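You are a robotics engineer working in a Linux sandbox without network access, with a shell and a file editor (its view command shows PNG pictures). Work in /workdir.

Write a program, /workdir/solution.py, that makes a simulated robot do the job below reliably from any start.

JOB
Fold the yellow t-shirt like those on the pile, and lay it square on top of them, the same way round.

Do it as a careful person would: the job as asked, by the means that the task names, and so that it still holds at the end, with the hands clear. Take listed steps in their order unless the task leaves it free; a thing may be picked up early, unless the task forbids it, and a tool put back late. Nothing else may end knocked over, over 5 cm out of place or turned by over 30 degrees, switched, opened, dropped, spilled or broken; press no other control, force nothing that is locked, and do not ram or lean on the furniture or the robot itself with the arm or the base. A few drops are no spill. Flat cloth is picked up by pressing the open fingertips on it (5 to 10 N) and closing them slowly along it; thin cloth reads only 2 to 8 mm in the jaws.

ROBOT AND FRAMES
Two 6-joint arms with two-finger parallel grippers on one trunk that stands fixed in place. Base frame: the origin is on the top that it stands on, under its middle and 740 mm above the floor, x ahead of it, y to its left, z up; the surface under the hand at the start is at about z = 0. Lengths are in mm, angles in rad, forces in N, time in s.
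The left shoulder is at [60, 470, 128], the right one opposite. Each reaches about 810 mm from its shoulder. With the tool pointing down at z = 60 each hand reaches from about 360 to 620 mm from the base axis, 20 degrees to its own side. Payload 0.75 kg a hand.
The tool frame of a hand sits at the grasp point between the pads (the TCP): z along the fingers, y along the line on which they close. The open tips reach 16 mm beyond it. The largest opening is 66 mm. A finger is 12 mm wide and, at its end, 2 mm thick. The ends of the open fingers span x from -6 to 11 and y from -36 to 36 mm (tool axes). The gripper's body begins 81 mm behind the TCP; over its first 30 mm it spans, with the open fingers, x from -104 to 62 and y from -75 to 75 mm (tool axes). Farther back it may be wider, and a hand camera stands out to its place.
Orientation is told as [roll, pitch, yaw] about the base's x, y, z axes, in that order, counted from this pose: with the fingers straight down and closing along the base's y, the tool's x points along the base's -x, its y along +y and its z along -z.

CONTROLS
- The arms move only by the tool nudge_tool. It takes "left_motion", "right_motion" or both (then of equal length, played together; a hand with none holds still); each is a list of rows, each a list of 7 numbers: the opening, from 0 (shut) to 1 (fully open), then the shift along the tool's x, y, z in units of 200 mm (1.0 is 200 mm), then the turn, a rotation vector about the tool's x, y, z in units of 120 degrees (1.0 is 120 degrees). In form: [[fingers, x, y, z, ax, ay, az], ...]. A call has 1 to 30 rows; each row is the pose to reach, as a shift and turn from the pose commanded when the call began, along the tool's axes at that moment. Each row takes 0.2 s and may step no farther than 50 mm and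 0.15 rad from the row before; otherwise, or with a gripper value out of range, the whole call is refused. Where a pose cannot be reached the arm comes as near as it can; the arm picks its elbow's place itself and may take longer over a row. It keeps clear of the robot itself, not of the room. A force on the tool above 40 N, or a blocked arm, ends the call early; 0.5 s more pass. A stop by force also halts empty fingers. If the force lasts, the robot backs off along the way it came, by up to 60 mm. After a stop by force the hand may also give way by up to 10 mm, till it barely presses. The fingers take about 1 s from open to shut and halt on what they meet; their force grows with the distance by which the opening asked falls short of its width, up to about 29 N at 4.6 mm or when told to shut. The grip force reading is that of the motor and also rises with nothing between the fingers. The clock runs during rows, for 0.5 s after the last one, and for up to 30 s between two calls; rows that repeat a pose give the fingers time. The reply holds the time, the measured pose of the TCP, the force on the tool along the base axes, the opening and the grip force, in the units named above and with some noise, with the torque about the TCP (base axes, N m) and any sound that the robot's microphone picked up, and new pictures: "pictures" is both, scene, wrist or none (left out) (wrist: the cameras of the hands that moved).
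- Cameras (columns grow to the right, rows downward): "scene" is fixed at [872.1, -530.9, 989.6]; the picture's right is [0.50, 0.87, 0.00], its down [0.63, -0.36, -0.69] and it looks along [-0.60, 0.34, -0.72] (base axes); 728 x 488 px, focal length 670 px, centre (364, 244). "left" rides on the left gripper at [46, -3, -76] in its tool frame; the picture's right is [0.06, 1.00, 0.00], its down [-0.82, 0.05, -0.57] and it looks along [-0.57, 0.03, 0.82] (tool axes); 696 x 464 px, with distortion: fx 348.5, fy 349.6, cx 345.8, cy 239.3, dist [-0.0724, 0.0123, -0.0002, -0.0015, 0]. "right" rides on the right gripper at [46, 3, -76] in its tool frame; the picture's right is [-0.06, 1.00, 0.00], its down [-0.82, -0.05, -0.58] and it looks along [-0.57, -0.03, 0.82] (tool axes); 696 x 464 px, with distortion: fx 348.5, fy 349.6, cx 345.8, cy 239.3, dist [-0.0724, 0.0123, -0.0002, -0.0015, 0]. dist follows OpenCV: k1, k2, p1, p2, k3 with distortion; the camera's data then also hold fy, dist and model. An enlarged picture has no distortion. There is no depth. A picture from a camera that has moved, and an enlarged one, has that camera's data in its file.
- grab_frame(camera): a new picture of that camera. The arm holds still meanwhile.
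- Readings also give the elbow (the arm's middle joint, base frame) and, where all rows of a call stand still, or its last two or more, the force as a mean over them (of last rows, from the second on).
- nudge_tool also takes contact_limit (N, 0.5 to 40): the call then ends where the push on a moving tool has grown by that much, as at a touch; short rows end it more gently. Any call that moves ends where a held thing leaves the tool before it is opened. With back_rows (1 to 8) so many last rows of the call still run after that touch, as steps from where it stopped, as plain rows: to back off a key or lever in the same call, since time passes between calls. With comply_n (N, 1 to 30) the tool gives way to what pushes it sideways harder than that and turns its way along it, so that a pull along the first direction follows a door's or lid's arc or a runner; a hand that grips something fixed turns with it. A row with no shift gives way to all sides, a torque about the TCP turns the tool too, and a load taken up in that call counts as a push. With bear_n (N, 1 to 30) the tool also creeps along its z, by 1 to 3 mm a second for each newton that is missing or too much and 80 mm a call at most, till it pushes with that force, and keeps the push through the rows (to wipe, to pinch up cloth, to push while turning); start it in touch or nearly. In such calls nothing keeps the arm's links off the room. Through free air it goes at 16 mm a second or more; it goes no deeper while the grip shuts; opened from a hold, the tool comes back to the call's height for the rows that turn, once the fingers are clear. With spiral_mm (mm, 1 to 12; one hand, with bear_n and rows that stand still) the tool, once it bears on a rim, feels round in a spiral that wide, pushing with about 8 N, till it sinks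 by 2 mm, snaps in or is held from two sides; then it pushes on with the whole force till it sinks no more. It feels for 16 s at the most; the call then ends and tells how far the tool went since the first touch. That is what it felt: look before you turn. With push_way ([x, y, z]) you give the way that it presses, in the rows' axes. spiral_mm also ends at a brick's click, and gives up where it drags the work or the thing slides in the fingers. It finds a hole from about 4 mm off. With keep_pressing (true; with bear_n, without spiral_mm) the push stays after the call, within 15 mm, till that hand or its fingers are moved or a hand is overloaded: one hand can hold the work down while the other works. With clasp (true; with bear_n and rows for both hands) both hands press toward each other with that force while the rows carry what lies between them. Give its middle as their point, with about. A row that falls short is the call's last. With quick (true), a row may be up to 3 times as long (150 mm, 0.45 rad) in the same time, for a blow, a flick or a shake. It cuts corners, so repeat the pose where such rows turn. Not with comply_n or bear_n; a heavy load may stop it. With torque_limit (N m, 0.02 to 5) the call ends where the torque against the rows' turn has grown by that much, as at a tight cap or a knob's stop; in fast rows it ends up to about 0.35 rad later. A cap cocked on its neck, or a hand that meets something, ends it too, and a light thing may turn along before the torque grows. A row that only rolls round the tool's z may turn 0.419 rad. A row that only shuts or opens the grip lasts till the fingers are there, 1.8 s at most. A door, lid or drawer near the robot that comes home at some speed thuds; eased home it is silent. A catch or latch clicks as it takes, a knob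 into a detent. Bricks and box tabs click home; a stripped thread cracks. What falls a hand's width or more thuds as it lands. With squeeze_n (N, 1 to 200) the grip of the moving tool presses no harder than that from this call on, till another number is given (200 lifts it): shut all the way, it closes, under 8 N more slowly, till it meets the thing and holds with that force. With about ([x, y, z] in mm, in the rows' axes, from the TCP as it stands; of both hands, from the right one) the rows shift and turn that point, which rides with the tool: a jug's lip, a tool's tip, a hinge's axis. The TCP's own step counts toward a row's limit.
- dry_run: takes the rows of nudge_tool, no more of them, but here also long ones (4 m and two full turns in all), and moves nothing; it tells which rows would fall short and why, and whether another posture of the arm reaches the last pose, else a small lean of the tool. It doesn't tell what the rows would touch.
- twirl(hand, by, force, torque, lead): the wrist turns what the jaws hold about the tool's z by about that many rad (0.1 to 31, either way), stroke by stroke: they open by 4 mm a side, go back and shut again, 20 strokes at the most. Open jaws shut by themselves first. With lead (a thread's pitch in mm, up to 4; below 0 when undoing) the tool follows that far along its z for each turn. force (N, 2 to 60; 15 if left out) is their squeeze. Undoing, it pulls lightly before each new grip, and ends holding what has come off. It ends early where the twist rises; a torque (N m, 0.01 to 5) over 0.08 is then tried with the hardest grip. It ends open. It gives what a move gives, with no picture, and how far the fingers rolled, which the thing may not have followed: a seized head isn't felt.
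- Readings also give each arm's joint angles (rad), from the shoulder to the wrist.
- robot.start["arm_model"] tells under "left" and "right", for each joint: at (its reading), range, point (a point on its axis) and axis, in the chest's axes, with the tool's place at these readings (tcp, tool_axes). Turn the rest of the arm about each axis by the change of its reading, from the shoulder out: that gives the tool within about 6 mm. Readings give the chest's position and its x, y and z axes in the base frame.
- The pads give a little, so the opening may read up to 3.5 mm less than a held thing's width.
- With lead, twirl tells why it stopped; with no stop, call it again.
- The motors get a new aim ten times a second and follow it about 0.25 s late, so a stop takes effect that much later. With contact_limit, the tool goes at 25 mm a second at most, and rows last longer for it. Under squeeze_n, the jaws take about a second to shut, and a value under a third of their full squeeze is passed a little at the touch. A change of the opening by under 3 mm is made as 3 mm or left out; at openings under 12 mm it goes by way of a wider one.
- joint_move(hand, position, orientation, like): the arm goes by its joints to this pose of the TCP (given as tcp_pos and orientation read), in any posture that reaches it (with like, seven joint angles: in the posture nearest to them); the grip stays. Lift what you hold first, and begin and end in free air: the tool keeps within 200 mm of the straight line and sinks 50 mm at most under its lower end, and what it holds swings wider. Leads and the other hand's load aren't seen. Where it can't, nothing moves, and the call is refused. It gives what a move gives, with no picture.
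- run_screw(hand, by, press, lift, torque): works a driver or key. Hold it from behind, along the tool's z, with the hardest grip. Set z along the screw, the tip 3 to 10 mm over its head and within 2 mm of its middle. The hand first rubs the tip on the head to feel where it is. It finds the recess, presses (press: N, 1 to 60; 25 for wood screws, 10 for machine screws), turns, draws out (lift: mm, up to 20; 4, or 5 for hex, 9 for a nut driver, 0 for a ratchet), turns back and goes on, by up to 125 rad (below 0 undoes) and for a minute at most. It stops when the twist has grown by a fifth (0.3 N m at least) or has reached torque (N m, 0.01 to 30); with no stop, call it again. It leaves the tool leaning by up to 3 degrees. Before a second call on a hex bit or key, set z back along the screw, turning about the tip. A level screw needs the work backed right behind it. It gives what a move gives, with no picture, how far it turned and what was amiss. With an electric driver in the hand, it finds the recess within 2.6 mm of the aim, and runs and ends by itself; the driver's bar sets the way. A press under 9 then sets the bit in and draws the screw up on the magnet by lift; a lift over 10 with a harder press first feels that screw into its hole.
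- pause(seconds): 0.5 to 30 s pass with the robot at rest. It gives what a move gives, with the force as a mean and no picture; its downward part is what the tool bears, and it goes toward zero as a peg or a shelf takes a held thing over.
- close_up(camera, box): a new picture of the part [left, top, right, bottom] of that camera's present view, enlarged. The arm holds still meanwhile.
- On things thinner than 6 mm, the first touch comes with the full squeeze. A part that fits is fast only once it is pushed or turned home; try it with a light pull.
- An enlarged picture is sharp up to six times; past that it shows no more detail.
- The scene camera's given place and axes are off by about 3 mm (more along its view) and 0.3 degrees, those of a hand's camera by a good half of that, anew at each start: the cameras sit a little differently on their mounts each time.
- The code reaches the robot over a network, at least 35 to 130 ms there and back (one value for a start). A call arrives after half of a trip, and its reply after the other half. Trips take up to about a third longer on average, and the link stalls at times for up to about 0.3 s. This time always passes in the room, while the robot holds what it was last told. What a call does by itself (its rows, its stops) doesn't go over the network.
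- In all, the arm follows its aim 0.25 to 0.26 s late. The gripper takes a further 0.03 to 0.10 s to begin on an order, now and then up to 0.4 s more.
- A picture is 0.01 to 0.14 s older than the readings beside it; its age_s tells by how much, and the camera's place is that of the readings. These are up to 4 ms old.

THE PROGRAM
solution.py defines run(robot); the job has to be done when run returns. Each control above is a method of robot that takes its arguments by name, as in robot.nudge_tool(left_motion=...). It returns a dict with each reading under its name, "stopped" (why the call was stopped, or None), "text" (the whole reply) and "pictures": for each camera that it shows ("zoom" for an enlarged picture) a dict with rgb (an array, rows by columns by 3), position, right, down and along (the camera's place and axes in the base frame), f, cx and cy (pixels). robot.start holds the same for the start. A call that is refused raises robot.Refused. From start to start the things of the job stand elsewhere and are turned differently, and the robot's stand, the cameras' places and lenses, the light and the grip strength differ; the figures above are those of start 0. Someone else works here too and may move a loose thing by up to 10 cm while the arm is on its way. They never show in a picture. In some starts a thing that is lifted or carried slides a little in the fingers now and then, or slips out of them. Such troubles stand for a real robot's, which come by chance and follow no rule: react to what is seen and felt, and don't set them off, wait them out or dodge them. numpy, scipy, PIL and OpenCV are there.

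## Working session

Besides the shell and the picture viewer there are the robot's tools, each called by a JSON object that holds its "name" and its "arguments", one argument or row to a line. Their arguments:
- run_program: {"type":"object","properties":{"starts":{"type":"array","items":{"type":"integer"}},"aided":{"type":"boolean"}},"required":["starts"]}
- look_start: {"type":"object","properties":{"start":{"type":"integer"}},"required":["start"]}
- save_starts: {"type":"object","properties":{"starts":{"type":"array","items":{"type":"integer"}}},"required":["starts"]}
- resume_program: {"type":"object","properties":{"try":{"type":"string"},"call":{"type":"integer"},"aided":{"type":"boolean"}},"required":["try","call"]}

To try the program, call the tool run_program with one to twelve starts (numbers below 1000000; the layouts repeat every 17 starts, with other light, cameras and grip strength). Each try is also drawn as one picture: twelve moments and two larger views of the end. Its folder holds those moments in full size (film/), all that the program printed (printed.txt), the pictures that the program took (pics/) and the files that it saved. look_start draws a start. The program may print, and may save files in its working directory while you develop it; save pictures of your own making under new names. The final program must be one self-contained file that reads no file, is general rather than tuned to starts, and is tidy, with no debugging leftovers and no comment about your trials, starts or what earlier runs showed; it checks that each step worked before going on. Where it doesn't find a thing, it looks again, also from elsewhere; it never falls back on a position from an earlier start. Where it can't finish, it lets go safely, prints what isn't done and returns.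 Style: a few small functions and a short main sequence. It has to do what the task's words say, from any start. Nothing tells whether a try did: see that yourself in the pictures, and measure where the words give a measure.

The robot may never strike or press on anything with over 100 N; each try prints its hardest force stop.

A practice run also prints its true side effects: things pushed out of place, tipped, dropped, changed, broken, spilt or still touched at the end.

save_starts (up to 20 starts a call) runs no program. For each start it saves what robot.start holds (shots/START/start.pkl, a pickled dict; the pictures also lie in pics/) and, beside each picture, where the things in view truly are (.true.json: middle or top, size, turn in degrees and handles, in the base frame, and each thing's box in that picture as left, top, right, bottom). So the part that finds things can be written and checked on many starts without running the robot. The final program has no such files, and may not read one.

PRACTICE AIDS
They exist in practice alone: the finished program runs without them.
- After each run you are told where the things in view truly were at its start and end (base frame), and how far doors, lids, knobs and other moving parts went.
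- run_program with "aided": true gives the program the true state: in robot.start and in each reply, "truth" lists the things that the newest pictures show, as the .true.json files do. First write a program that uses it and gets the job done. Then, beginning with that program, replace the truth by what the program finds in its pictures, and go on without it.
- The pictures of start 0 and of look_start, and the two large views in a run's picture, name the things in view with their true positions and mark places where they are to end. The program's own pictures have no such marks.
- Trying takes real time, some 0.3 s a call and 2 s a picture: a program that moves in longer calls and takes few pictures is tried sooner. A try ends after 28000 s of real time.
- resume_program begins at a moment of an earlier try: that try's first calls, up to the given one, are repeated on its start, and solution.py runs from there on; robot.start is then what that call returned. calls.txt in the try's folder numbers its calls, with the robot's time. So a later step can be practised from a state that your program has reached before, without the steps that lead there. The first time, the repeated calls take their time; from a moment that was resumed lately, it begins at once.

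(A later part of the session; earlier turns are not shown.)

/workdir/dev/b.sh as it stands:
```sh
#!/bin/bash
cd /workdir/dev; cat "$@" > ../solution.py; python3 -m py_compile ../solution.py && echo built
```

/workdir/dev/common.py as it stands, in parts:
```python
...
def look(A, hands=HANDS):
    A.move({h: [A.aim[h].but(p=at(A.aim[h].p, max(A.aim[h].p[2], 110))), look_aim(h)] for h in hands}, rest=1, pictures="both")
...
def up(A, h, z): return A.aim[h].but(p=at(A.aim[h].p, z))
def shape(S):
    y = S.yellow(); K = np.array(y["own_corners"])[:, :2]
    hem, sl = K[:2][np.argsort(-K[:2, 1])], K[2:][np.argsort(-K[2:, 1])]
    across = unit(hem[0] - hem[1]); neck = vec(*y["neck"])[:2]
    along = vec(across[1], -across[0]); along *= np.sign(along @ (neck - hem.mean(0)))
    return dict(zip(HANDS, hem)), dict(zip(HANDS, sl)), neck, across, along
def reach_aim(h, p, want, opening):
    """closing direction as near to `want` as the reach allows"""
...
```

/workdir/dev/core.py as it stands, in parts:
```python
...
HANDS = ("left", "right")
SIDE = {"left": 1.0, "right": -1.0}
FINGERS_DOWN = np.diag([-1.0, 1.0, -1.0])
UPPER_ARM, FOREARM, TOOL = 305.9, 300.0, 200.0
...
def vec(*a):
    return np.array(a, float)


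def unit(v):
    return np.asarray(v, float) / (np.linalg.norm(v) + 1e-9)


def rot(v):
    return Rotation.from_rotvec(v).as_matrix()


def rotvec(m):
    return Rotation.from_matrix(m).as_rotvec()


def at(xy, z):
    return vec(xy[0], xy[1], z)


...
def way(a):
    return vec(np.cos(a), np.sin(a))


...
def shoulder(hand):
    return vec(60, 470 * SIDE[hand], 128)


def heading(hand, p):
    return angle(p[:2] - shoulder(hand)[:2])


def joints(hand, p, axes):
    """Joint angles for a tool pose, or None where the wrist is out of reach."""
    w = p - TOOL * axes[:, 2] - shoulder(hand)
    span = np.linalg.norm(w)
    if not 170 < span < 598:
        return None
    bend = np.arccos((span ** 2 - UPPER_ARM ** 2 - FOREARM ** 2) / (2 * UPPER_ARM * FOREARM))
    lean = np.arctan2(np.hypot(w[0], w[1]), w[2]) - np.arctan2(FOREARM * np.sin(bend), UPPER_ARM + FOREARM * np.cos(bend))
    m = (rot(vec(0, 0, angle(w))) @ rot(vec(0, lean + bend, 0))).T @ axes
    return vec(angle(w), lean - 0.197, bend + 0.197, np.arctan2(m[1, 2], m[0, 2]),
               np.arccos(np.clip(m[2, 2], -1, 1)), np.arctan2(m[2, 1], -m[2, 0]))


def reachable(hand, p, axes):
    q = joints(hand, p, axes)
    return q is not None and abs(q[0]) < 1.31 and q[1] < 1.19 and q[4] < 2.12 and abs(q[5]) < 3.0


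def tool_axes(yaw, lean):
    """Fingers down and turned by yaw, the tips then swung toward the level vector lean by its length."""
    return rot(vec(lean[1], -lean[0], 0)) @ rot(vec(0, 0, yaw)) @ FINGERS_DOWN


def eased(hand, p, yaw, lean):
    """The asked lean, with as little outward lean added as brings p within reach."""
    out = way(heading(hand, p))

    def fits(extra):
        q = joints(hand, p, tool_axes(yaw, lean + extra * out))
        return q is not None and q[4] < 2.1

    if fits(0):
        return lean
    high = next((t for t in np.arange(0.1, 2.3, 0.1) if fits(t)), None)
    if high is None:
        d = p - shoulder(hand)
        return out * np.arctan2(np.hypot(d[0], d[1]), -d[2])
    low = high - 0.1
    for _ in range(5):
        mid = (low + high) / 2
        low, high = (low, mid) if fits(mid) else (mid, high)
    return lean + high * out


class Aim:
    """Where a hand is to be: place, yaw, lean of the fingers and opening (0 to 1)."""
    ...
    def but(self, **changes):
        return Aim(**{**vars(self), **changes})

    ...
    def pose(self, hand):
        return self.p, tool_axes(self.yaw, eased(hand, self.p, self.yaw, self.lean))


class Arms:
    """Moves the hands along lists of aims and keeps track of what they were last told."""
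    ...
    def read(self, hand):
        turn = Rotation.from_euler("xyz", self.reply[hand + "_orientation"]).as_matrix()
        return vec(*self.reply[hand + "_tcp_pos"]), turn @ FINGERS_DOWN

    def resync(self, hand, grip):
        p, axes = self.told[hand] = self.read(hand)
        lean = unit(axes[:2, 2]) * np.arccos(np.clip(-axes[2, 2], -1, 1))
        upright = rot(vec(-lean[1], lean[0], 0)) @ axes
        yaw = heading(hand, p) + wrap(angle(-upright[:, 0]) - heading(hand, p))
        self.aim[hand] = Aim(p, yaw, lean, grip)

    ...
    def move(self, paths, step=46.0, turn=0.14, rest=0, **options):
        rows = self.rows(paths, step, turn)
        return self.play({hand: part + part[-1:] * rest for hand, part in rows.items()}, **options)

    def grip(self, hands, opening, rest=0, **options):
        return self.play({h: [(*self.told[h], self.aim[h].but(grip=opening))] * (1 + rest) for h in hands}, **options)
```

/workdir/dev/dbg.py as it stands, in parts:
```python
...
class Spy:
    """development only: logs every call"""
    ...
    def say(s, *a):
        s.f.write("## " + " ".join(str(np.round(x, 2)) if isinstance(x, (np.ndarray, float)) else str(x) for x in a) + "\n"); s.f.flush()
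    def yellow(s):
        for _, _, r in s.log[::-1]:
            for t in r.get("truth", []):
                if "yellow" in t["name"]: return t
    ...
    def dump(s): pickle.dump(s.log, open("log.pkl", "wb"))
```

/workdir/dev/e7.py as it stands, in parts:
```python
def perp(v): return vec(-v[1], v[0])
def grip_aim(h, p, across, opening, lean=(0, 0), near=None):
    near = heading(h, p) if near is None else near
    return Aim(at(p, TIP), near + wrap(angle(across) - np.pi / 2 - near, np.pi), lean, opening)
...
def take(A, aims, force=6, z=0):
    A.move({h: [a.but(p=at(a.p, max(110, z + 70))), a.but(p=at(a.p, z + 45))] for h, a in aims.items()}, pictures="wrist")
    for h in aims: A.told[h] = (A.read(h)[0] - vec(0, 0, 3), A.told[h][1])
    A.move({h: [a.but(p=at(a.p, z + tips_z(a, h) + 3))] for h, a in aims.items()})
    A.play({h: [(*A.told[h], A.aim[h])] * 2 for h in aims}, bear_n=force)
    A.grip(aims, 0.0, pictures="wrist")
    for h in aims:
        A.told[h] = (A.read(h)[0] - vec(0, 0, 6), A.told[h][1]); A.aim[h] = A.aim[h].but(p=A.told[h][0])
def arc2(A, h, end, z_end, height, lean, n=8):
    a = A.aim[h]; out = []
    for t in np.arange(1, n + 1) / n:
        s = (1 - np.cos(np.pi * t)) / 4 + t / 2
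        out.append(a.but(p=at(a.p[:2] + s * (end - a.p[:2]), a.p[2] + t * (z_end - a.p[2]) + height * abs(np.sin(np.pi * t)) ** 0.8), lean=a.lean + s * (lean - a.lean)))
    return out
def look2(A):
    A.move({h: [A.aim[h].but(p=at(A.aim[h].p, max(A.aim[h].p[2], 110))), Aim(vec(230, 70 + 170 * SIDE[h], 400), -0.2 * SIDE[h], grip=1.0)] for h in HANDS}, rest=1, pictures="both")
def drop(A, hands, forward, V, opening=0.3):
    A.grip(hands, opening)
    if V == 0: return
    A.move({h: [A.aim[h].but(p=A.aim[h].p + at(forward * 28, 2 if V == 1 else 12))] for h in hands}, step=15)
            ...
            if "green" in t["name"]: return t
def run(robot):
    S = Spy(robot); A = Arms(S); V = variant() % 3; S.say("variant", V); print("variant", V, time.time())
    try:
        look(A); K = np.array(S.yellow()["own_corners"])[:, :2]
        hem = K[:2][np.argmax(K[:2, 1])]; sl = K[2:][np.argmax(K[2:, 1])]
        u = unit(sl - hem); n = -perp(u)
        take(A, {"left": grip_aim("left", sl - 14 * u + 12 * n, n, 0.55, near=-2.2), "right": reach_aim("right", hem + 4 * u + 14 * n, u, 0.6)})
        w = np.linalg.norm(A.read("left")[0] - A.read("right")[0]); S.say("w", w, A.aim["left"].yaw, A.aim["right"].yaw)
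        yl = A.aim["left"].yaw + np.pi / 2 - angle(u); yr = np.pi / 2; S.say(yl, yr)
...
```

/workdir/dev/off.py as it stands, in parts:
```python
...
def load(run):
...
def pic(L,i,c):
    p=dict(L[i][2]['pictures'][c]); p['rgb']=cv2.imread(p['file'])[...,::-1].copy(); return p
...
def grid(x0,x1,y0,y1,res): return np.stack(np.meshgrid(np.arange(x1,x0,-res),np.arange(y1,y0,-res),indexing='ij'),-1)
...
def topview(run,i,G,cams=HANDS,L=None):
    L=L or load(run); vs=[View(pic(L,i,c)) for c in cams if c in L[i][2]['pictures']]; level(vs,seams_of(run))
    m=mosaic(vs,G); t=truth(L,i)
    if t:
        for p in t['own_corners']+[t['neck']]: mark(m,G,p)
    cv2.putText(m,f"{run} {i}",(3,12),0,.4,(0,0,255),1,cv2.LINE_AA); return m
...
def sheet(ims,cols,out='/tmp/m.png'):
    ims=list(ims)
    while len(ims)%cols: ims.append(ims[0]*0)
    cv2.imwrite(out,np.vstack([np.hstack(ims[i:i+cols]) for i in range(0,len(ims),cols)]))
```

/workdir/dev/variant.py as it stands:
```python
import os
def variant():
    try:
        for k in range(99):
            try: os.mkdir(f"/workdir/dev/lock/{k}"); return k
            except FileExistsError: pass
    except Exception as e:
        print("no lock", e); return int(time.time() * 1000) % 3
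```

```bash
cd /workdir/runs; cut -c1-250 010_start9/log.txt | awk '/^      Y/{if(p!=$0)print; p=$0; next}{print}' | head -75; echo; cut -c1-250 009_start9/log.txt | sed -n 14,36p
```

```text
0 start t=146.4 w=0
      Y [[227, -123, 6], [225, 188, 15], [508, 265, 18], [533, -184, 8], [607, 54, 7]] open 0.87 top 34
## variant 1
1 nudge t=148.2 w=3 | l5 [202, 197, 408] F[3, -5, 7] g64.2/0 | r5 [201, -199, 406] F[2, 4, 4] g66.0/0 pictures=both
2 nudge t=153.1 w=8 | l21 [500, 244, 51] F[1, 0, 2] g37.2/0 | r21 [236, 174, 48] F[0, 2, 2] g40.5/0 pictures=wrist
3 nudge t=154.6 w=14 | l1 [499, 248, 21] F[2, -2, 2] g37.2/0 | r1 [234, 176, 22] F[-4, -11, 2] g44.4/0
      Y [[227, -123, 6], [219, 185, 12], [517, 262, 12], [533, -184, 8], [608, 54, 6]] open 0.87 top 33
4 nudge t=155.7 w=19 | l2 [500, 248, 19] F[2, 0, 8] g37.2/0 | r2 [234, 179, 22] F[-5, -12, 5] g39.0/1 bear_n=6
      Y [[227, -123, 7], [221, 189, 12], [519, 261, 13], [533, -184, 8], [608, 54, 6]] open 0.88 top 33
5 nudge t=157.8 w=32 | l1 [500, 246, 19] F[-2, 1, 7] g3.6/33 | r1 [232, 180, 22] F[1, 4, 6] g3.9/33 pictures=wrist
      Y [[226, -117, 10], [226, 194, 11], [514, 257, 16], [529, -182, 8], [602, 64, 7]] open 0.87 top 30
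## w 276.7 -2.88 1.84
## -1.57 1.57
6 nudge t=162.3 w=61 | l18 [400, 253, 525] F[7, -3, 9] g3.3/33 | r18 [402, -27, 520] F[7, 8, 8] g3.9/33 pictures=both
      Y [[350, -56, 229], [405, -7, 520], [397, 261, 508], [430, 146, 75], [383, 275, 299]] open 0.12 top 530
7 nudge t=165.0 w=74 | r10 [399, -54, 520] F[7, 9, 9] g3.9/33 bear_n=3 push_way=[0.4560088794207068, -0.2682991354620962, -0.8485702538975561]
      Y [[349, -79, 228], [401, -35, 521], [396, 261, 509], [406, 108, 94], [404, 243, 295]] open 0.13 top 529
## taut 308.25
8 nudge t=167.7 w=87 | r10 [398, -62, 520] F[8, 9, 9] g3.9/33 bear_n=3 push_way=[0.46229611755518607, -0.25227794377480933, -0.8500812542211221]
      Y [[357, -98, 227], [400, -42, 521], [395, 261, 509], [401, 107, 97], [402, 234, 296]] open 0.13 top 529
## taut 314.56
9 nudge t=170.7 w=107 | l17 [603, 256, 520] F[5, -3, 5] g3.3/33 | r17 [604, -51, 532] F[-1, -1, 1] g3.9/33 pictures=both !! right hand out of reach, approached as far as the arm can: row 11 (row 11: joint 6 at its end (1 is at the shoulder); short by
      Y [[589, -46, 242], [609, -37, 544], [605, 260, 503], [597, 99, 113], [610, 221, 303]] open 0.12 top 554
10 nudge t=171.8 w=113 | l22 [602, 258, 512] F[-8, 0, -7] g3.3/33 | r22 [606, -47, 522] F[2, 4, -2] g3.9/33 pictures=scene !! right hand out of reach, approached as far as the arm can: row 1 (row 1: the arm is stretched; short by 6.0 mm and 0.105 rad
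      Y [[586, -45, 232], [612, -33, 533], [604, 262, 495], [602, 100, 101], [609, 230, 294]] open 0.12 top 542
11 nudge t=174.2 w=128 | l1 [604, 265, 513] F[-10, 2, -10] g20.1/0 | r1 [600, -39, 523] F[2, 0, 0] g20.1/0
      Y [[543, -26, 8], [605, -54, 70], [673, 218, 6], [591, 73, 1], [625, 224, 2]] open 0.21 top 93
12 nudge t=175.2 w=135 | l2 [598, 264, 505] F[13, -2, 9] g20.1/0 | r2 [606, -42, 513] F[4, 9, -4] g20.1/0 !! right hand out of reach, approached as far as the arm can: row 1 (row 1: joint 6 at its end (1 is at the shoulder); short by 12.0 mm and 0.0 
      Y [[543, -26, 8], [617, -50, 70], [673, 219, 5], [591, 73, 1], [625, 224, 2]] open 0.21 top 94
13 nudge t=176.8 w=142 | l18 [556, 262, 495] F[10, -3, 7] g23.1/0 | r18 [580, -47, 505] F[4, 4, -4] g26.1/0 pictures=both !! right hand out of reach, approached as far as the arm can: row 2 (row 2: the arm can't take that pose from this posture; shor
## frame [580. -38.] [0.17 0.99] 265.84
14 nudge t=181.0 w=147 | l13 [614, 67, 112] F[-4, 9, -2] g29.1/0 | r13 [564, -14, 128] F[-3, -6, 4] g29.4/0 pictures=wrist !! left hand out of reach, approached as far as the arm can: row 12 (row 12: the arm would meet the other arm; short by 18.0 mm
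15 nudge t=181.8 w=148 | l3 [615, 68, 112] F[-4, 5, -2] g29.1/0 | r3 [564, -15, 131] F[-10, -9, -2] g29.4/0 !! left hand out of reach, approached as far as the arm can: row 1 (row 1: the arm would meet the other arm; short by 18.0 mm and 0.017 rad) /
16 nudge t=182.9 w=149 | l2 [617, 68, 112] F[-12, 9, -2] g29.1/0 | r2 [567, -14, 128] F[-9, -8, -2] g29.4/0 bear_n=6 !! stops so far: 1
17 nudge t=184.4 w=151 | l1 [618, 68, 111] F[-11, 8, 0] g0.0/25 | r1 [568, -14, 127] F[3, 1, 2] g0.0/24 pictures=wrist !! stops so far: 1
18 nudge t=186.5 w=160 | l13 [548, 92, 17] F[1, 6, 8] g0.0/24 | r13 [524, -10, 49] F[-1, -4, -3] g0.0/23 pictures=scene !! left hand out of reach, approached as far as the arm can: row 7 (row 7: the arm would meet the other arm; short by 17.0 mm and 
      Y [[543, -25, 8], [561, -47, 14], [674, 215, 10], [591, 73, 1], [625, 224, 2]] open 0.22 top 74
19 nudge t=188.6 w=169 | l1 [548, 92, 19] F[-1, 8, 6] g18.9/0 | r1 [524, -13, 50] F[-2, -3, 0] g20.1/0 !! stops so far: 1
      Y [[543, -25, 8], [561, -46, 14], [674, 216, 10], [591, 73, 1], [625, 224, 2]] open 0.22 top 74
20 nudge t=189.8 w=177 | l2 [563, 85, 19] F[-13, 14, 11] g20.7/2 | r2 [547, -9, 54] F[1, -1, 2] g20.1/0 !! stops so far: 1
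      Y [[543, -25, 8], [561, -47, 15], [674, 216, 11], [591, 73, 1], [625, 224, 2]] open 0.22 top 74
21 nudge t=193.5 w=193 | l15 [228, 227, 399] F[-1, 2, -5] g65.7/0 | r15 [224, -98, 400] F[4, 9, 8] g65.7/0 pictures=both !! stops so far: 1
      Y [[543, -25, 8], [561, -47, 14], [674, 216, 10], [590, 73, 1], [625, 224, 2]] open 0.22 top 74
22 nudge t=197.1 w=203 | l14 [635, 170, 36] F[-3, 1, 2] g30.0/0 | r14 [553, -15, 54] F[-2, -2, 2] g31.5/0 pictures=wrist !! stops so far: 1
      Y [[543, -25, 8], [559, -48, 16], [676, 221, 6], [590, 73, 1], [624, 225, 2]] open 0.22 top 73
23 nudge t=198.8 w=216 | l2 [654, 192, 29] F[7, -3, 7] g29.7/0 | r2 [560, -23, 25] F[-8, -6, 2] g30.3/0 !! stops so far: 1
      Y [[545, -26, 1], [558, -48, 14], [699, 229, 4], [596, 84, 1], [638, 236, 2]] open 0.23 top 68
24 nudge t=200.5 w=231 | l2 [654, 192, 29] F[7, -3, 8] g29.7/0 | r2 [563, -21, 25] F[-4, -3, 4] g30.3/0 bear_n=6 !! stops so far: 1
      Y [[548, -25, 1], [560, -46, 14], [699, 229, 4], [596, 84, 1], [638, 236, 2]] open 0.23 top 67
25 nudge t=206.1 w=276 | l1 [652, 192, 27] F[-3, 1, 5] g3.3/33 | r1 [562, -20, 22] F[-9, -8, 4] g3.9/9 pictures=wrist !! stops so far: 1
      Y [[558, -25, 1], [563, -46, 15], [709, 211, 6], [596, 85, 1], [647, 233, 4]] open 0.22 top 71
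26 nudge t=207.9 w=288 | l16 [717, 174, 20] F[-10, 4, 20] g3.0/33 | r16 [637, 0, 19] F[-5, 1, 26] g3.6/7 pictures=scene !! right hand out of reach, approached as far as the arm can: row 5 (row 5: joint 2 at its end (1 is at the shoulder); short by 13
      Y [[640, -3, 0], [640, -24, 10], [773, 186, 9], [646, 67, 3], [713, 212, 3]] open 0.21 top 70
27 nudge t=209.1 w=295 | l1 [721, 174, 24] F[0, 0, 17] g18.0/0 | r1 [641, -2, 23] F[0, 4, 27] g17.4/0 !! stops so far: 1
      Y [[640, -3, 0], [640, -26, 10], [772, 189, 11], [648, 65, 5], [714, 212, 4]] open 0.21 top 69
28 nudge t=210.2 w=304 | l2 [698, 185, 22] F[12, -5, 16] g18.0/0 | r2 [631, -13, 23] F[14, 13, 25] g16.8/0 !! stops so far: 1
      Y [[631, -14, 0], [632, -34, 15], [752, 197, 18], [647, 65, 2], [703, 218, 2]] open 0.22 top 70
29 nudge t=213.5 w=320 | l16 [309, 222, 330] F[0, 1, -3] g58.8/0 | r16 [325, -70, 311] F[-2, -4, -1] g58.8/0 pictures=both !! right hand out of reach, approached as far as the arm can: row 13 (row 13: joint 5 at its end (1 is at the shoulder); short 
      Y [[603, -29, 2], [616, -51, 13], [733, 208, 20], [644, 64, 1], [686, 223, 2]] open 0.24 top 71
30 nudge t=216.8 w=325 | l12 [583, -27, 60] F[-11, 10, -1] g47.1/0 pictures=wrist !! stops so far: 1
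31 nudge t=217.7 w=327 | l1 [583, -27, 41] F[1, -1, 2] g47.1/0 !! stops so far: 1
32 nudge t=218.8 w=328 | l2 [584, -29, 30] F[-12, 11, 0] g47.1/0 bear_n=6 !! stops so far: 1
33 nudge t=220.3 w=331 | l1 [584, -29, 30] F[-11, 10, 1] g0.0/24 pictures=wrist !! stops so far: 1
34 nudge t=223.7 w=336 | l13 [617, 184, 48] F[-1, 0, 1] g0.0/24 pictures=both !! stops so far: 1
35 nudge t=225.0 w=337 | l1 [618, 183, 48] F[-10, 3, 0] g33.0/0 !! stops so far: 1
36 nudge t=226.1 w=339 | l2 [624, 214, 44] F[5, -1, 1] g33.0/0 !! stops so far: 1
37 nudge t=229.6 w=344 | l14 [229, 242, 395] F[0, 0, -4] g65.7/0 | r14 [232, -96, 394] F[5, 10, 9] g65.7/0 pictures=both !! stops so far: 1
## fold edge [659.5 -68.5]
38 nudge t=232.9 w=348 | r13 [648, -70, 57] F[1, 0, 3] g65.7/0 pictures=wrist !! stops so far: 1
39 nudge t=233.8 w=351 | r1 [649, -69, 36] F[-12, -8, 3] g65.7/0 !! stops so far: 1
      Y [[603, -29, 2], [616, -51, 13], [733, 208, 20], [644, 64, 1], [686, 223, 2]] open 0.24 top 72
40 nudge t=234.9 w=356 | r2 [651, -69, 36] F[2, 1, 2] g65.7/0 bear_n=3 push_way=[0.2793183705167077, -0.628351126211267, 0.7260551701357986] !! stops so far: 1
      Y [[603, -29, 2], [616, -51, 13], [733, 208, 20], [644, 64, 1], [686, 223, 2]] open 0.24 top 71
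## table at 2.49
41 nudge t=236.3 w=366 | r3 [659, -54, 36] F[14, 8, 3] g65.1/0 pictures=both !! stops so far: 2, the hardest at 40 N / stopped in row 3 (right hand): the force on the tool passed its limit at 40 N (the readings are from after the stop); the commanded

## w 276.65 -2.88 1.84
## -1.57 1.57
6 nudge t=162.1 w=66 | l18 [400, 253, 524] F[5, -3, 6] g3.0/33 | r18 [402, -27, 519] F[3, 5, 2] g3.9/33 pictures=both
      Y [[330, -43, 231], [404, -7, 520], [398, 261, 508], [423, 139, 75], [382, 272, 297]] open 0.12 top 529
7 nudge t=164.8 w=76 | r10 [400, -47, 520] F[7, 8, 9] g3.9/33 bear_n=2 push_way=[0.45599521019385436, -0.2682931429278368, -0.8485794940594342]
      Y [[345, -87, 229], [402, -28, 521], [397, 260, 510], [406, 119, 88], [405, 256, 296]] open 0.12 top 532
## taut 300.76
8 nudge t=167.5 w=85 | r10 [399, -54, 520] F[7, 8, 9] g3.9/33 bear_n=2 push_way=[0.4641256316046668, -0.25247051873840537, -0.8490265221154931]
      Y [[343, -91, 229], [401, -35, 521], [397, 259, 510], [406, 116, 92], [403, 246, 296]] open 0.13 top 533
## taut 307.66
9 nudge t=170.7 w=99 | l17 [601, 257, 522] F[-3, 0, -1] g3.0/33 | r17 [604, -46, 533] F[-3, -5, 3] g3.9/33 pictures=both !! right hand out of reach, approached as far as the arm can: row 11 (row 11: joint 6 at its end (1 is at the shoulder); short by
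      Y [[585, -47, 244], [609, -33, 545], [605, 260, 506], [592, 95, 112], [626, 239, 305]] open 0.12 top 555
10 nudge t=171.7 w=103 | l28 [602, 256, 522] F[-6, 0, -5] g3.0/34 | r28 [605, -46, 533] F[-2, -5, 4] g3.9/33 pictures=scene !! right hand out of reach, approached as far as the arm can: row 1 (row 1: joint 6 at its end (1 is at the shoulder); short b
      Y [[588, -48, 244], [610, -32, 545], [606, 260, 505], [598, 98, 111], [625, 239, 305]] open 0.12 top 555
11 nudge t=173.4 w=112 | l1 [606, 262, 519] F[-10, 2, -9] g20.1/0 | r1 [605, -45, 533] F[0, 1, -1] g20.1/0
      Y [[549, -26, 9], [621, -45, 74], [665, 256, 14], [596, 51, 1], [646, 222, 3]] open 0.21 top 96
12 nudge t=174.3 w=117 | l21 [605, 262, 520] F[-4, 1, -2] g20.1/0 | r21 [606, -48, 537] F[-2, -6, 4] g20.1/0 pictures=both !! right hand out of reach, approached as far as the arm can: row 1 (row 1: joint 6 at its end (1 is at the shoulder); short by
      Y [[549, -26, 9], [623, -43, 71], [665, 255, 16], [596, 51, 1], [646, 222, 3]] open 0.21 top 95
## frame [586.  -34.5] [0.23 0.97] 263.42
13 nudge t=175.8 w=120 | l17 [605, 262, 519] F[-1, 1, 0] g65.4/0 | r17 [606, -48, 538] F[-1, -4, 3] g65.7/0 pictures=wrist !! right hand out of reach, approached as far as the arm can: row 1 (row 1: joint 6 at its end (1 is at the shoulder); short by
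      Y [[549, -26, 9], [623, -43, 71], [665, 255, 16], [596, 51, 1], [646, 222, 3]] open 0.21 top 95
14 nudge t=177.2 w=122 | l16 [605, 258, 512] F[-10, 2, -9] g29.4/0 | r16 [607, -47, 538] F[-1, -5, 4] g29.7/0 !! right hand out of reach, approached as far as the arm can: row 1 (row 1: joint 6 at its end (1 is at the shoulder); short by 6.0 mm and 0
      Y [[549, -26, 9], [623, -43, 71], [665, 255, 16], [596, 51, 1], [646, 222, 3]] open 0.21 top 95
```

View /workdir/runs/010_start9/film.png

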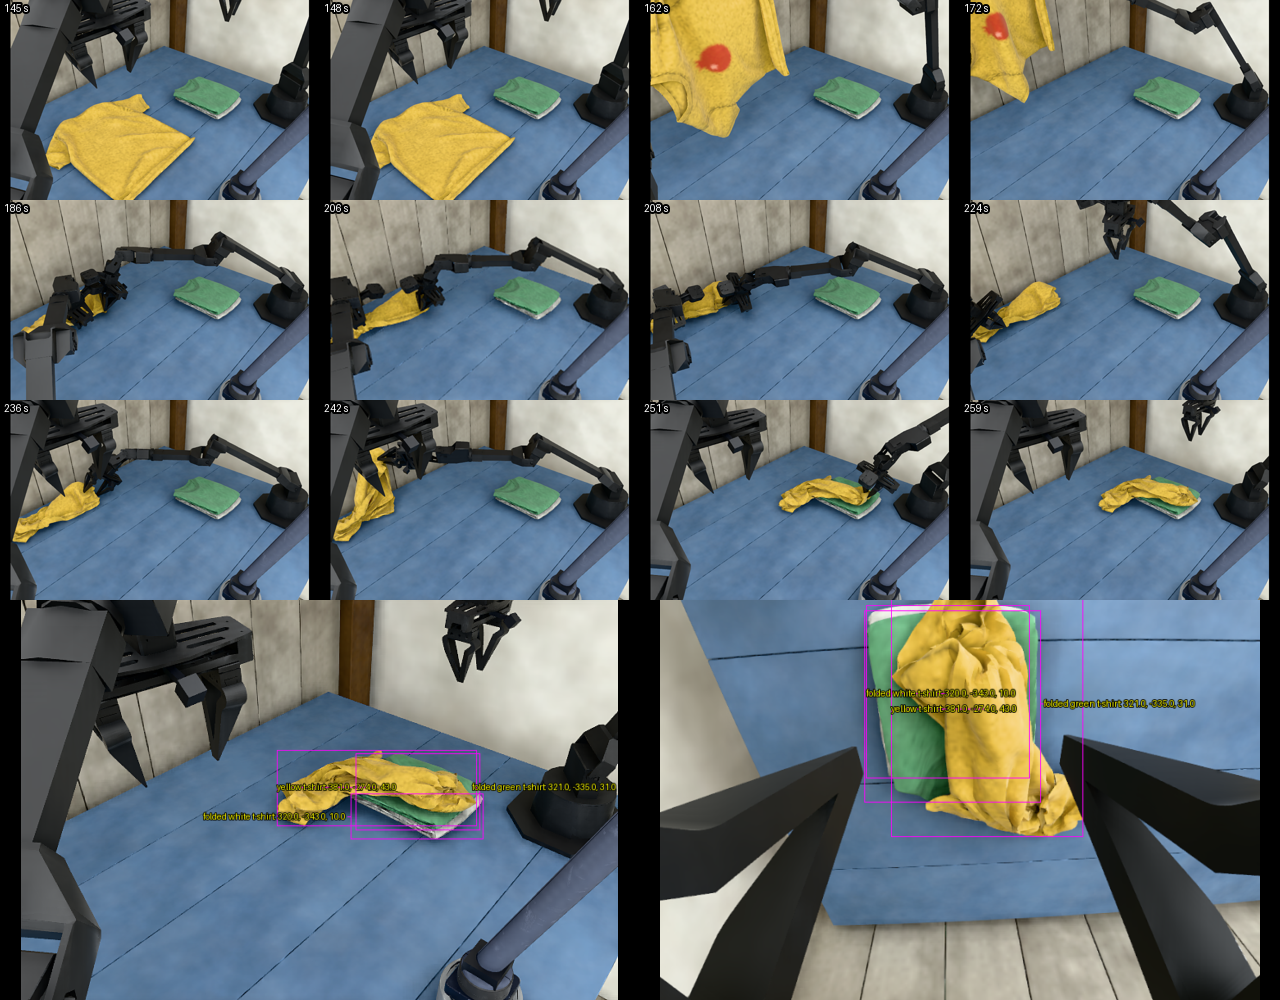

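```bash
cd /workdir/dev
python3 - <<'E'
import pickle,numpy as np
d=pickle.load(open('/workdir/shots/0/start.pkl','rb'))
for j in d['arm_model']['right'].get('joints',d['arm_model']['right']): print(j)
print(d.keys())
E
grep -h "out of reach" ../runs/0{09,10}_start9/log.txt | grep -o "(row[^)]*" | sed 's/row [0-9]*: //; s/; short.*//' | sort | uniq -c
```

```text
at
range
point
axis
slides
tcp
tool_axes
dict_keys(['stopped', 'text', 'time_s', 'left_tcp_pos', 'left_orientation', 'left_wrist_force', 'left_torque', 'left_finger_gap', 'left_grasp_force', 'left_joint angles', 'left_elbow', 'right_tcp_pos', 'right_orientation', 'right_wrist_force', 'right_torque', 'right_finger_gap', 'right_grasp_force', 'right_joint angles', 'right_elbow', 'chest position', 'chest axes', 'pictures', 'arm_model'])
      1 (joint 2 at its end (1 is at the shoulder
      1 (joint 5 at its end (1 is at the shoulder
     16 (joint 6 at its end (1 is at the shoulder
      5 (the arm can't take that pose from this posture
      6 (the arm is stretched
      6 (the arm would meet the other arm
```

```bash
cd /workdir/dev; python3 - <<'E'
import pickle,numpy as np
d=pickle.load(open('/workdir/shots/0/start.pkl','rb'))
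print(d['arm_model']['right']['range'], d['arm_model']['right']['point'])
E
cat > mock.py <<'E'
"""offline kinematic stand-in: integrates rows, warns of limits and clearances"""
def hand_points(p, axes):
    pts = [vec(x, y, z) for x in (-104, -50, 0, 62) for y in (-75, 0, 75) for z in (-81, -111) if abs(y) < 70 or -60 < x < 50]
    pts += [vec(x, y, z) for x in (-104, 62) for y in (-40, 40) for z in (-81, -150)] + [vec(0, 0, z) for z in (16, -40, -200)]
    return p + np.array(pts) @ axes.T
class Mock:
    class Refused(Exception): pass
    def __init__(s, start, truth=None):
        s.start = dict(start); s.truth = truth; s.pose = {}; s.grip = {}; s.t = 0; s.n = 0; s.q = {}
        if truth: s.start["truth"] = truth
        for h in HANDS:
            s.pose[h] = (vec(*start[h + "_tcp_pos"]), Rotation.from_euler("xyz", start[h + "_orientation"]).as_matrix() @ FINGERS_DOWN); s.grip[h] = 1.0
    def reply(s):
        r = dict(stopped=None, text="", time_s=s.t, pictures={})
        for h in HANDS:
            p, axes = s.pose[h]
            r.update({h + "_tcp_pos": list(p), h + "_orientation": list(Rotation.from_matrix(axes @ FINGERS_DOWN.T).as_euler("xyz")), h + "_finger_gap": max(3.0, s.grip[h] * 66), h + "_grasp_force": 0, h + "_wrist_force": [0, 0, 0], h + "_mean force": [0, 0, 0]})
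        if s.truth: r["truth"] = s.truth
        return r
    def nudge_tool(s, **kw):
        s.n += 1; base = dict(s.pose); warn = {}
        for i in range(max(len(kw.get(h + "_motion", [])) for h in HANDS)):
            s.t += 0.2
            for h in HANDS:
                if h + "_motion" not in kw: continue
                row = kw[h + "_motion"][i]; p0, a0 = base[h]
                p, axes = p0 + a0 @ vec(*row[1:4]) * 200, a0 @ rot(vec(*row[4:]) * np.radians(120))
                k = 3 if kw.get("quick") else 1
                if np.linalg.norm(p - s.pose[h][0]) > 50 * k or np.linalg.norm(rotvec(s.pose[h][1].T @ axes)) > 0.15 * k: warn.setdefault(h + " STEP", (i, p))
                s.pose[h] = p, axes; s.grip[h] = row[0]; q = joints(h, p, axes)
                if q is None: warn.setdefault(h + " span", (i, p)); continue
                for name, bad in (("q1", abs(q[0]) > 1.33), ("q2", not -1.8 < q[1] < 1.22), ("q5", q[4] > 2.2), ("q6", abs(q[5]) > 3.1),
                                  ("jump", h in s.q and np.abs(q - s.q[h]).max() > 0.6), ("low", hand_points(p, axes)[:-3, 2].min() < 12)):
                    if bad: warn.setdefault(f"{h} {name}", (i, p, np.round(q, 2).tolist()))
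                s.q[h] = q
            a, b = (hand_points(*s.pose[h]) for h in HANDS)
            if np.linalg.norm(a[:, None] - b, axis=2).min() < 50: warn.setdefault("near", (i, s.pose["left"][0], s.pose["right"][0]))
        s.t += 0.6
        for k, v in warn.items(): print("call", s.n, k, *[np.round(x) if isinstance(x, np.ndarray) else x for x in v])
        return s.reply()
E
cat > mockrun.py <<'E'
import sys,os,pickle
os.chdir('/tmp'); exec(open('/workdir/solution.py').read()); exec(open('/workdir/dev/mock.py').read())
L=pickle.load(open(f'/workdir/runs/{sys.argv[1]}/log.pkl','rb')); r=L[int(sys.argv[2])][2]
truth=[t for n in ('yellow','green') for t in [next(t for _,_,q in L[int(sys.argv[2])::-1]+L for t in q.get('truth',[]) if n in t['name'])]]
variant=lambda: int(sys.argv[3]) if len(sys.argv)>3 else 0
M=Mock(r,truth); run(M); print('calls',M.n,'t',M.t)
E
python3 - <<'E'
s=open('/workdir/dev/e7.py').read()
i=s.index('def run(robot)')
open('/workdir/dev/common2.py','w').write(s[:i]+'''
class Strict(Arms):
    def play(self, rows, **o):
        if not Arms.play(self, rows, **o): raise RuntimeError("cut: " + self.reply["text"][-200:])
        return True
''')
E
cat > e8.py <<'E'
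def run(robot):
    S = Spy(robot); A = Strict(S)
    try:
        look(A); K = np.array(S.yellow()["own_corners"])[:, :2]
        hem = K[:2][np.argmax(K[:2, 1])]; sl = K[2:][np.argmax(K[2:, 1])]
        u = unit(sl - hem); n = -perp(u)
        take(A, {"left": grip_aim("left", sl - 8 * u + 6 * n, n, 0.5, near=-2.2), "right": reach_aim("right", hem - 2 * u + 8 * n, u, 0.55)})
        w = np.linalg.norm(A.read("left")[0] - A.read("right")[0])
        def both(h, x, z): return Aim(vec(x, 105 + SIDE[h] * w / 2, z), -1.57 * SIDE[h])
        A.move({h: [up(A, h, 120), up(A, h, 300), both(h, 400, 500)] for h in HANDS})
        w += 20; A.move({h: [both(h, 400, 500)] for h in HANDS})
        for k in range(1):
            A.play({h: [(*A.told[h], A.aim[h])] * 12 for h in ["right"]}, bear_n=3, push_way=list(map(float, A.told["right"][1].T @ vec(0, -1, 0))))
            A.resync("right", 0.0); A.aim["right"] = A.aim["right"].but(yaw=1.57, lean=vec(0, 0)); S.say("taut", np.linalg.norm(A.read("left")[0] - A.read("right")[0]))
        w = np.linalg.norm(A.read("left")[0] - A.read("right")[0]) - 6
        A.move({h: [both(h, 640, 470)] for h in HANDS}, step=25, rest=4, pictures="both")
        A.move({h: [both(h, 560, 400), both(h, 260, 100), both(h, 178, 24)] for h in HANDS}, step=35, pictures="scene")
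        drop(A, HANDS, vec(-1, 0), 1); look2(A)
    finally: S.dump()
E
./b.sh core.py dbg.py variant.py common.py common2.py e8.py; python3 mockrun.py 010_start9 0
```

```text
[[-3.05433, 3.05433], [-1.81514, 1.22173], [0.0, 0.0], [0.03491, 3.10669], [-3.05433, 3.05433], [-1.8326, 2.19911], [-3.05433, 3.05433]] [[60.0, -470.0, -48.0], [60.0, -470.0, 0.0], [60.0, -470.0, 0.0], [95.6, -463.5, 303.7], [291.5, -428.0, 322.5], [389.5, -410.2, 331.8], [388.0, -410.5, 227.1]]
built
call 6 right span 0 [225. 180.  67.]
call 6 left span 5 [502. 257. 289.]
call 7 left span 0 [400. 259. 504.]
call 7 right span 0 [400. -49. 504.]
call 8 right span 0 [400. -49. 504.]
call 9 left span 0 [423. 258. 500.]
call 9 right jump 0 [423. -48. 501.] [0.86, 0.33, 0.52, -0.0, 1.19, -0.71]
call 10 left span 0 [634. 256. 467.]
call 10 left jump 10 [465. 256. 307.] [-0.49, 0.49, 0.59, 0.0, 2.06, 1.08]
call 12 right q1 0 [164. -46.  25.] [1.33, 0.42, 1.68, 0.0, 1.04, -0.24]
call 13 right q1 0 [150. -46.  69.] [1.36, 0.35, 1.63, 0.0, 1.16, -0.21]
calls 13 t 30.79999999999995
```

```bash
cd /workdir/dev; python3 - <<'E'
s=open('core.py').read()
s=s.replace("if not 170 < span < 598:","if not 170 < span < 605:")
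s=s.replace("return q is not None and abs(q[0]) < 1.31 and q[1] < 1.19 and q[4] < 2.12 and abs(q[5]) < 3.0","return q is not None and abs(q[0]) < 1.31 and q[1] < 1.19 and q[2] > 0.52 and q[4] < 2.12 and abs(q[5]) < 3.0")
s=s.replace('''    """The asked lean, with as little outward lean added as brings p within reach."""
    out = way(heading(hand, p))
''','''    """The asked lean, with as little added as keeps the wrist off the trunk and brings p within reach."""
    wrist = p - TOOL * tool_axes(yaw, lean)[:, 2] - shoulder(hand)
    lean = lean - vec(max(0.28 * abs(wrist[1]) - wrist[0], 0) / TOOL, 0)
    out = way(heading(hand, p))
''').replace("return q is not None and q[4] < 2.1\n","return q is not None and q[2] > 0.52 and q[4] < 2.1\n")
open('core.py','w').write(s)
E
./b.sh core.py dbg.py variant.py common.py common2.py e8.py; python3 mockrun.py 010_start9 0
```

```text
built
calls 13 t 30.79999999999995
```

{"name": "resume_program", "arguments": {
  "try": "007_start9",
  "call": 48,
  "aided": true
}}

```text
start 9: the program ran to its end; ended at 182 s after 13 calls; force stops 0; side effects: none; picture: runs/011_start9/film.png
truly, at the start (base frame, mm): yellow t-shirt middle [260.0, 65.0, 22.0], its own corners (two of the hem, then the upper outer ends) [[217.0, 30.0, 3.0], [263.0, 72.0, 2.0], [308.0, 14.0, 1.0], [189.0, 166.0, 2.0]], the middle of its top edge [296.0, 111.0, 2.0], 22% lying open; folded green t-shirt middle [321.0, -335.0, 31.0], turned -89.0 degrees; folded white t-shirt middle [320.0, -343.0, 10.0], turned -91.0 degrees
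truly, at the end (base frame, mm): yellow t-shirt middle [344.0, 91.0, 7.0], its own corners (two of the hem, then the upper outer ends) [[453.0, -145.0, 7.0], [157.0, -57.0, 9.0], [152.0, 268.0, 7.0], [590.0, 143.0, 12.0]], the middle of its top edge [409.0, 240.0, 2.0], 85% lying open; folded green t-shirt middle [321.0, -335.0, 31.0], turned -89.0 degrees
```

```bash
cd /workdir/dev; cat > lg.sh <<'E'
#!/bin/bash
# lg.sh run [from to]
sed -n "${2:-1},${3:-999}p" /workdir/runs/$1/log.txt | sed 's/ pictures=[a-z]*//; s/push_way=.*\]//; s/ nudge//; s/ w=[0-9]*//; s/!! stops so far: [0-9]*$//' | cut -c1-${W:-200} | awk '/^      Y/{if(p!=$0 && ENVIRON["Y"]!="0")print; p=$0; next}{print}'
E
chmod +x lg.sh; ./lg.sh 011_start9; rm -f /tmp/m.png; cat > /tmp/a.py <<'E'
exec(open('/workdir/dev/off.py').read())
G=grid(100,720,-260,420,1.3); run='011_start9'
L=load(run); ims=[topview(run,len(L)-1,G,L=L)]
sc=[cv2.resize(pic(L,i,'scene')['rgb'][...,::-1],(ims[0].shape[1],int(ims[0].shape[1]*488/728))) for i in range(len(L)) if 'scene' in L[i][2]['pictures']][-3:-1]
ims+=[cv2.copyMakeBorder(s,0,ims[0].shape[0]-s.shape[0],0,0,0) for s in sc]
sheet(ims,3)
E
python3 /tmp/a.py
```

```text
0 start t=146.4
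      Y [[227, -123, 6], [225, 188, 15], [508, 265, 18], [533, -184, 8], [607, 54, 7]] open 0.87 top 34
1 t=148.2 | l5 [202, 197, 408] F[3, -5, 7] g64.2/0 | r5 [201, -199, 406] F[2, 4, 4] g66.0/0
2 t=153.7 | l21 [504, 252, 50] F[1, 0, 3] g32.4/0 | r21 [230, 178, 46] F[1, 3, 3] g36.0/0
3 t=154.5 | l1 [503, 255, 23] F[1, -1, 3] g32.4/0 | r1 [226, 180, 24] F[1, 1, 2] g36.0/0
      Y [[227, -123, 6], [219, 188, 14], [515, 264, 4], [533, -184, 8], [607, 54, 7]] open 0.87 top 34
4 t=155.6 | l2 [504, 255, 19] F[1, 0, 5] g32.4/0 | r2 [226, 182, 22] F[-4, -12, 5] g36.0/0 bear_n=6
      Y [[227, -123, 6], [218, 188, 12], [517, 265, 5], [533, -184, 8], [607, 54, 7]] open 0.88 top 34
5 t=157.9 | l1 [503, 255, 19] F[-3, 1, 6] g2.7/33 | r1 [224, 185, 22] F[0, -2, 6] g3.9/33
      Y [[225, -116, 11], [224, 190, 11], [516, 255, 9], [529, -183, 8], [602, 62, 9]] open 0.88 top 29
6 t=162.2 | l17 [400, 251, 493] F[-1, 1, -4] g2.7/34 | r17 [399, -37, 491] F[4, 5, 2] g3.6/32
      Y [[426, -105, 196], [405, -27, 486], [406, 257, 484], [433, 131, 30], [399, 274, 249]] open 0.14 top 502
7 t=163.1 | l1 [397, 260, 499] F[-3, 2, -10] g2.7/33 | r1 [397, -47, 495] F[-1, -2, -5] g3.6/33
      Y [[425, -100, 196], [403, -38, 490], [402, 266, 491], [435, 120, 49], [401, 267, 256]] open 0.15 top 508
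8 t=166.1 | r12 [396, -71, 494] F[7, 10, 10] g3.6/32 bear_n=3 
      Y [[413, -118, 191], [401, -62, 488], [402, 266, 492], [394, 110, 67], [415, 223, 260]] open 0.15 top 509
## taut 330.66
9 t=169.8 | l15 [637, 262, 468] F[-8, 0, -5] g2.7/33 | r15 [638, -62, 479] F[-10, -6, -5] g3.6/32
      Y [[605, -119, 196], [648, -55, 482], [644, 265, 466], [630, 88, 50], [654, 220, 241]] open 0.15 top 493
10 t=175.1 | l22 [180, 269, 30] F[2, -3, 2] g2.7/33 | r22 [188, -55, 30] F[1, 4, 2] g3.3/31
      Y [[454, -144, 8], [188, -55, 19], [180, 274, 19], [590, 143, 12], [406, 238, 2]] open 0.81 top 47
11 t=176.6 | l1 [180, 271, 28] F[0, 0, 1] g19.5/0 | r1 [187, -55, 30] F[0, 0, -1] g20.1/0
      Y [[453, -145, 7], [182, -49, 16], [173, 272, 21], [590, 143, 12], [409, 240, 2]] open 0.83 top 47
12 t=177.8 | l3 [154, 269, 26] F[3, -5, -2] g19.5/0 | r3 [159, -56, 26] F[1, 2, 0] g20.1/0
      Y [[453, -145, 7], [158, -57, 9], [151, 267, 5], [590, 143, 12], [409, 240, 2]] open 0.85 top 47
13 t=181.4 | l14 [225, 244, 399] F[-4, 4, -8] g66.0/0 | r14 [226, -103, 396] F[-2, -1, -5] g65.7/0
      Y [[453, -145, 7], [157, -57, 9], [152, 268, 7], [590, 143, 12], [409, 240, 2]] open 0.85 top 47
```

View /tmp/m.png

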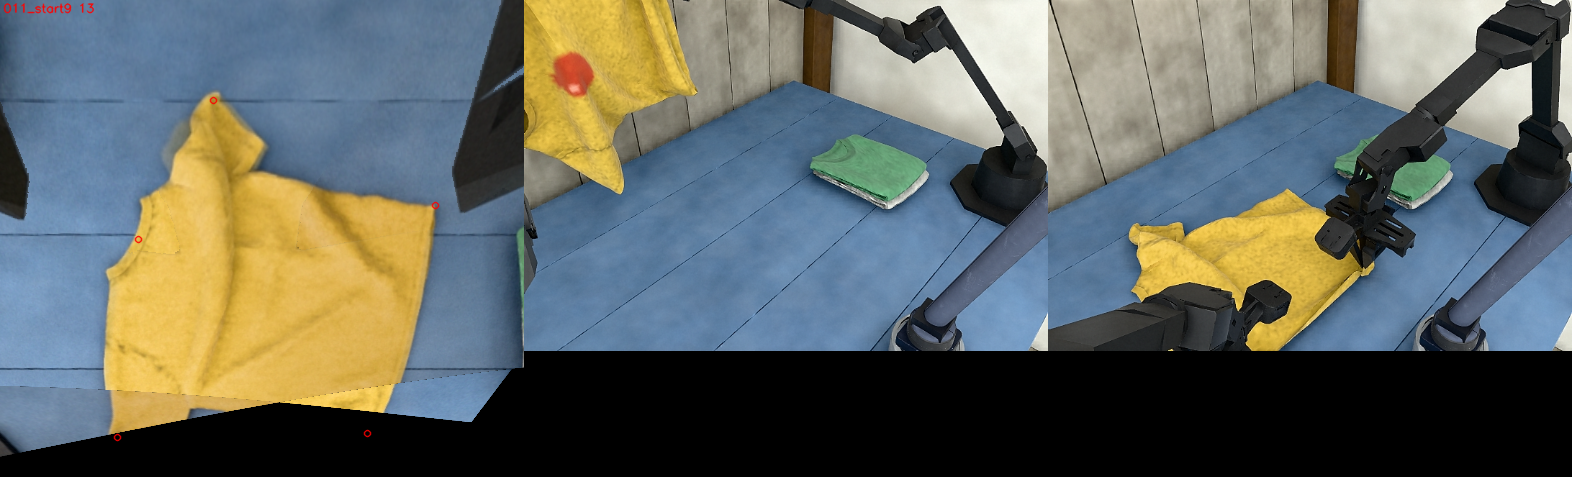

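```bash
cd /workdir/dev
cat > e9.py <<'E'
def frame(S):
    y = S.yellow(); K = np.array(y["own_corners"])[:, :2]; neck = vec(*y["neck"])[:2]
    o = K[:2].mean(0); a = unit(neck - o); return o - 10 * a, a, perp(a)
def run(robot):
    S = Spy(robot); A = Strict(S)
    try:
        look(A); o, a, b = vec(212, 42), vec(1, 0), vec(0, 1)
        for s, sleeve, hem in ((-1, vec(500, -164), vec(222, -110)), (1, vec(488, 246), vec(224, 192))):
            own, other = HANDS[::s]
            take(A, {own: grip_aim(own, sleeve, b, 0.45), other: reach_aim(other, hem, b, 0.45)})
            paths = {}
            for h, p in ((own, sleeve), (other, hem)):
                d = s * (p - o) @ b - 98
                paths[h] = arc2(A, h, p - s * b * (2 * d - 20), 29 + 2 * s, 0.7 * d, A.aim[h].lean)
            A.move(paths, step=25, pictures="scene")
            drop(A, HANDS, -s * b, 1); look(A)
        ends = {h: o + 8 * a + SIDE[h] * 62 * b for h in HANDS}
        take(A, {h: Aim(at(p, 16), -1.57 * SIDE[h], vec(0, -0.65 * SIDE[h]), 0.55) for h, p in ends.items()}, z=3)
        A.move({h: arc2(A, h, p + 335 * a, 40, 130, A.aim[h].lean) for h, p in ends.items()}, step=30, pictures="both")
        drop(A, HANDS, a, 1)
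        A.move({h: [A.aim[h].but(p=A.aim[h].p + vec(0, 40 * SIDE[h], 70))] for h in HANDS}); look(A)
    finally: S.dump()
E
./b.sh core.py dbg.py variant.py common.py common2.py e9.py; python3 mockrun.py 010_start9 0
```

```text
built
call 9 near 6 [215.  65. 204.] [408. -19. 204.]
call 17 near 4 [421.  66. 182.] [218.  15. 182.]
calls 26 t 48.20000000000011
```

{"name": "resume_program", "arguments": {
  "try": "007_start9",
  "call": 48,
  "aided": true
}}

```text
start 9: the program ran to its end; ended at 214 s after 26 calls; force stops 0; side effects: none; picture: runs/012_start9/film.png
truly, at the start (base frame, mm): yellow t-shirt middle [260.0, 65.0, 22.0], its own corners (two of the hem, then the upper outer ends) [[217.0, 30.0, 3.0], [263.0, 72.0, 2.0], [308.0, 14.0, 1.0], [189.0, 166.0, 2.0]], the middle of its top edge [296.0, 111.0, 2.0], 22% lying open; folded green t-shirt middle [321.0, -335.0, 31.0], turned -89.0 degrees; folded white t-shirt middle [320.0, -343.0, 10.0], turned -91.0 degrees
truly, at the end (base frame, mm): yellow t-shirt middle [484.0, 41.0, 14.0], its own corners (two of the hem, then the upper outer ends) [[582.0, 14.0, 11.0], [555.0, 78.0, 15.0], [517.0, 47.0, 28.0], [515.0, 31.0, 19.0]], the middle of its top edge [606.0, 52.0, 5.0], 29% lying open; folded green t-shirt middle [321.0, -335.0, 31.0], turned -89.0 degrees; folded white t-shirt middle [320.0, -343.0, 10.0], turned -91.0 degrees
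```

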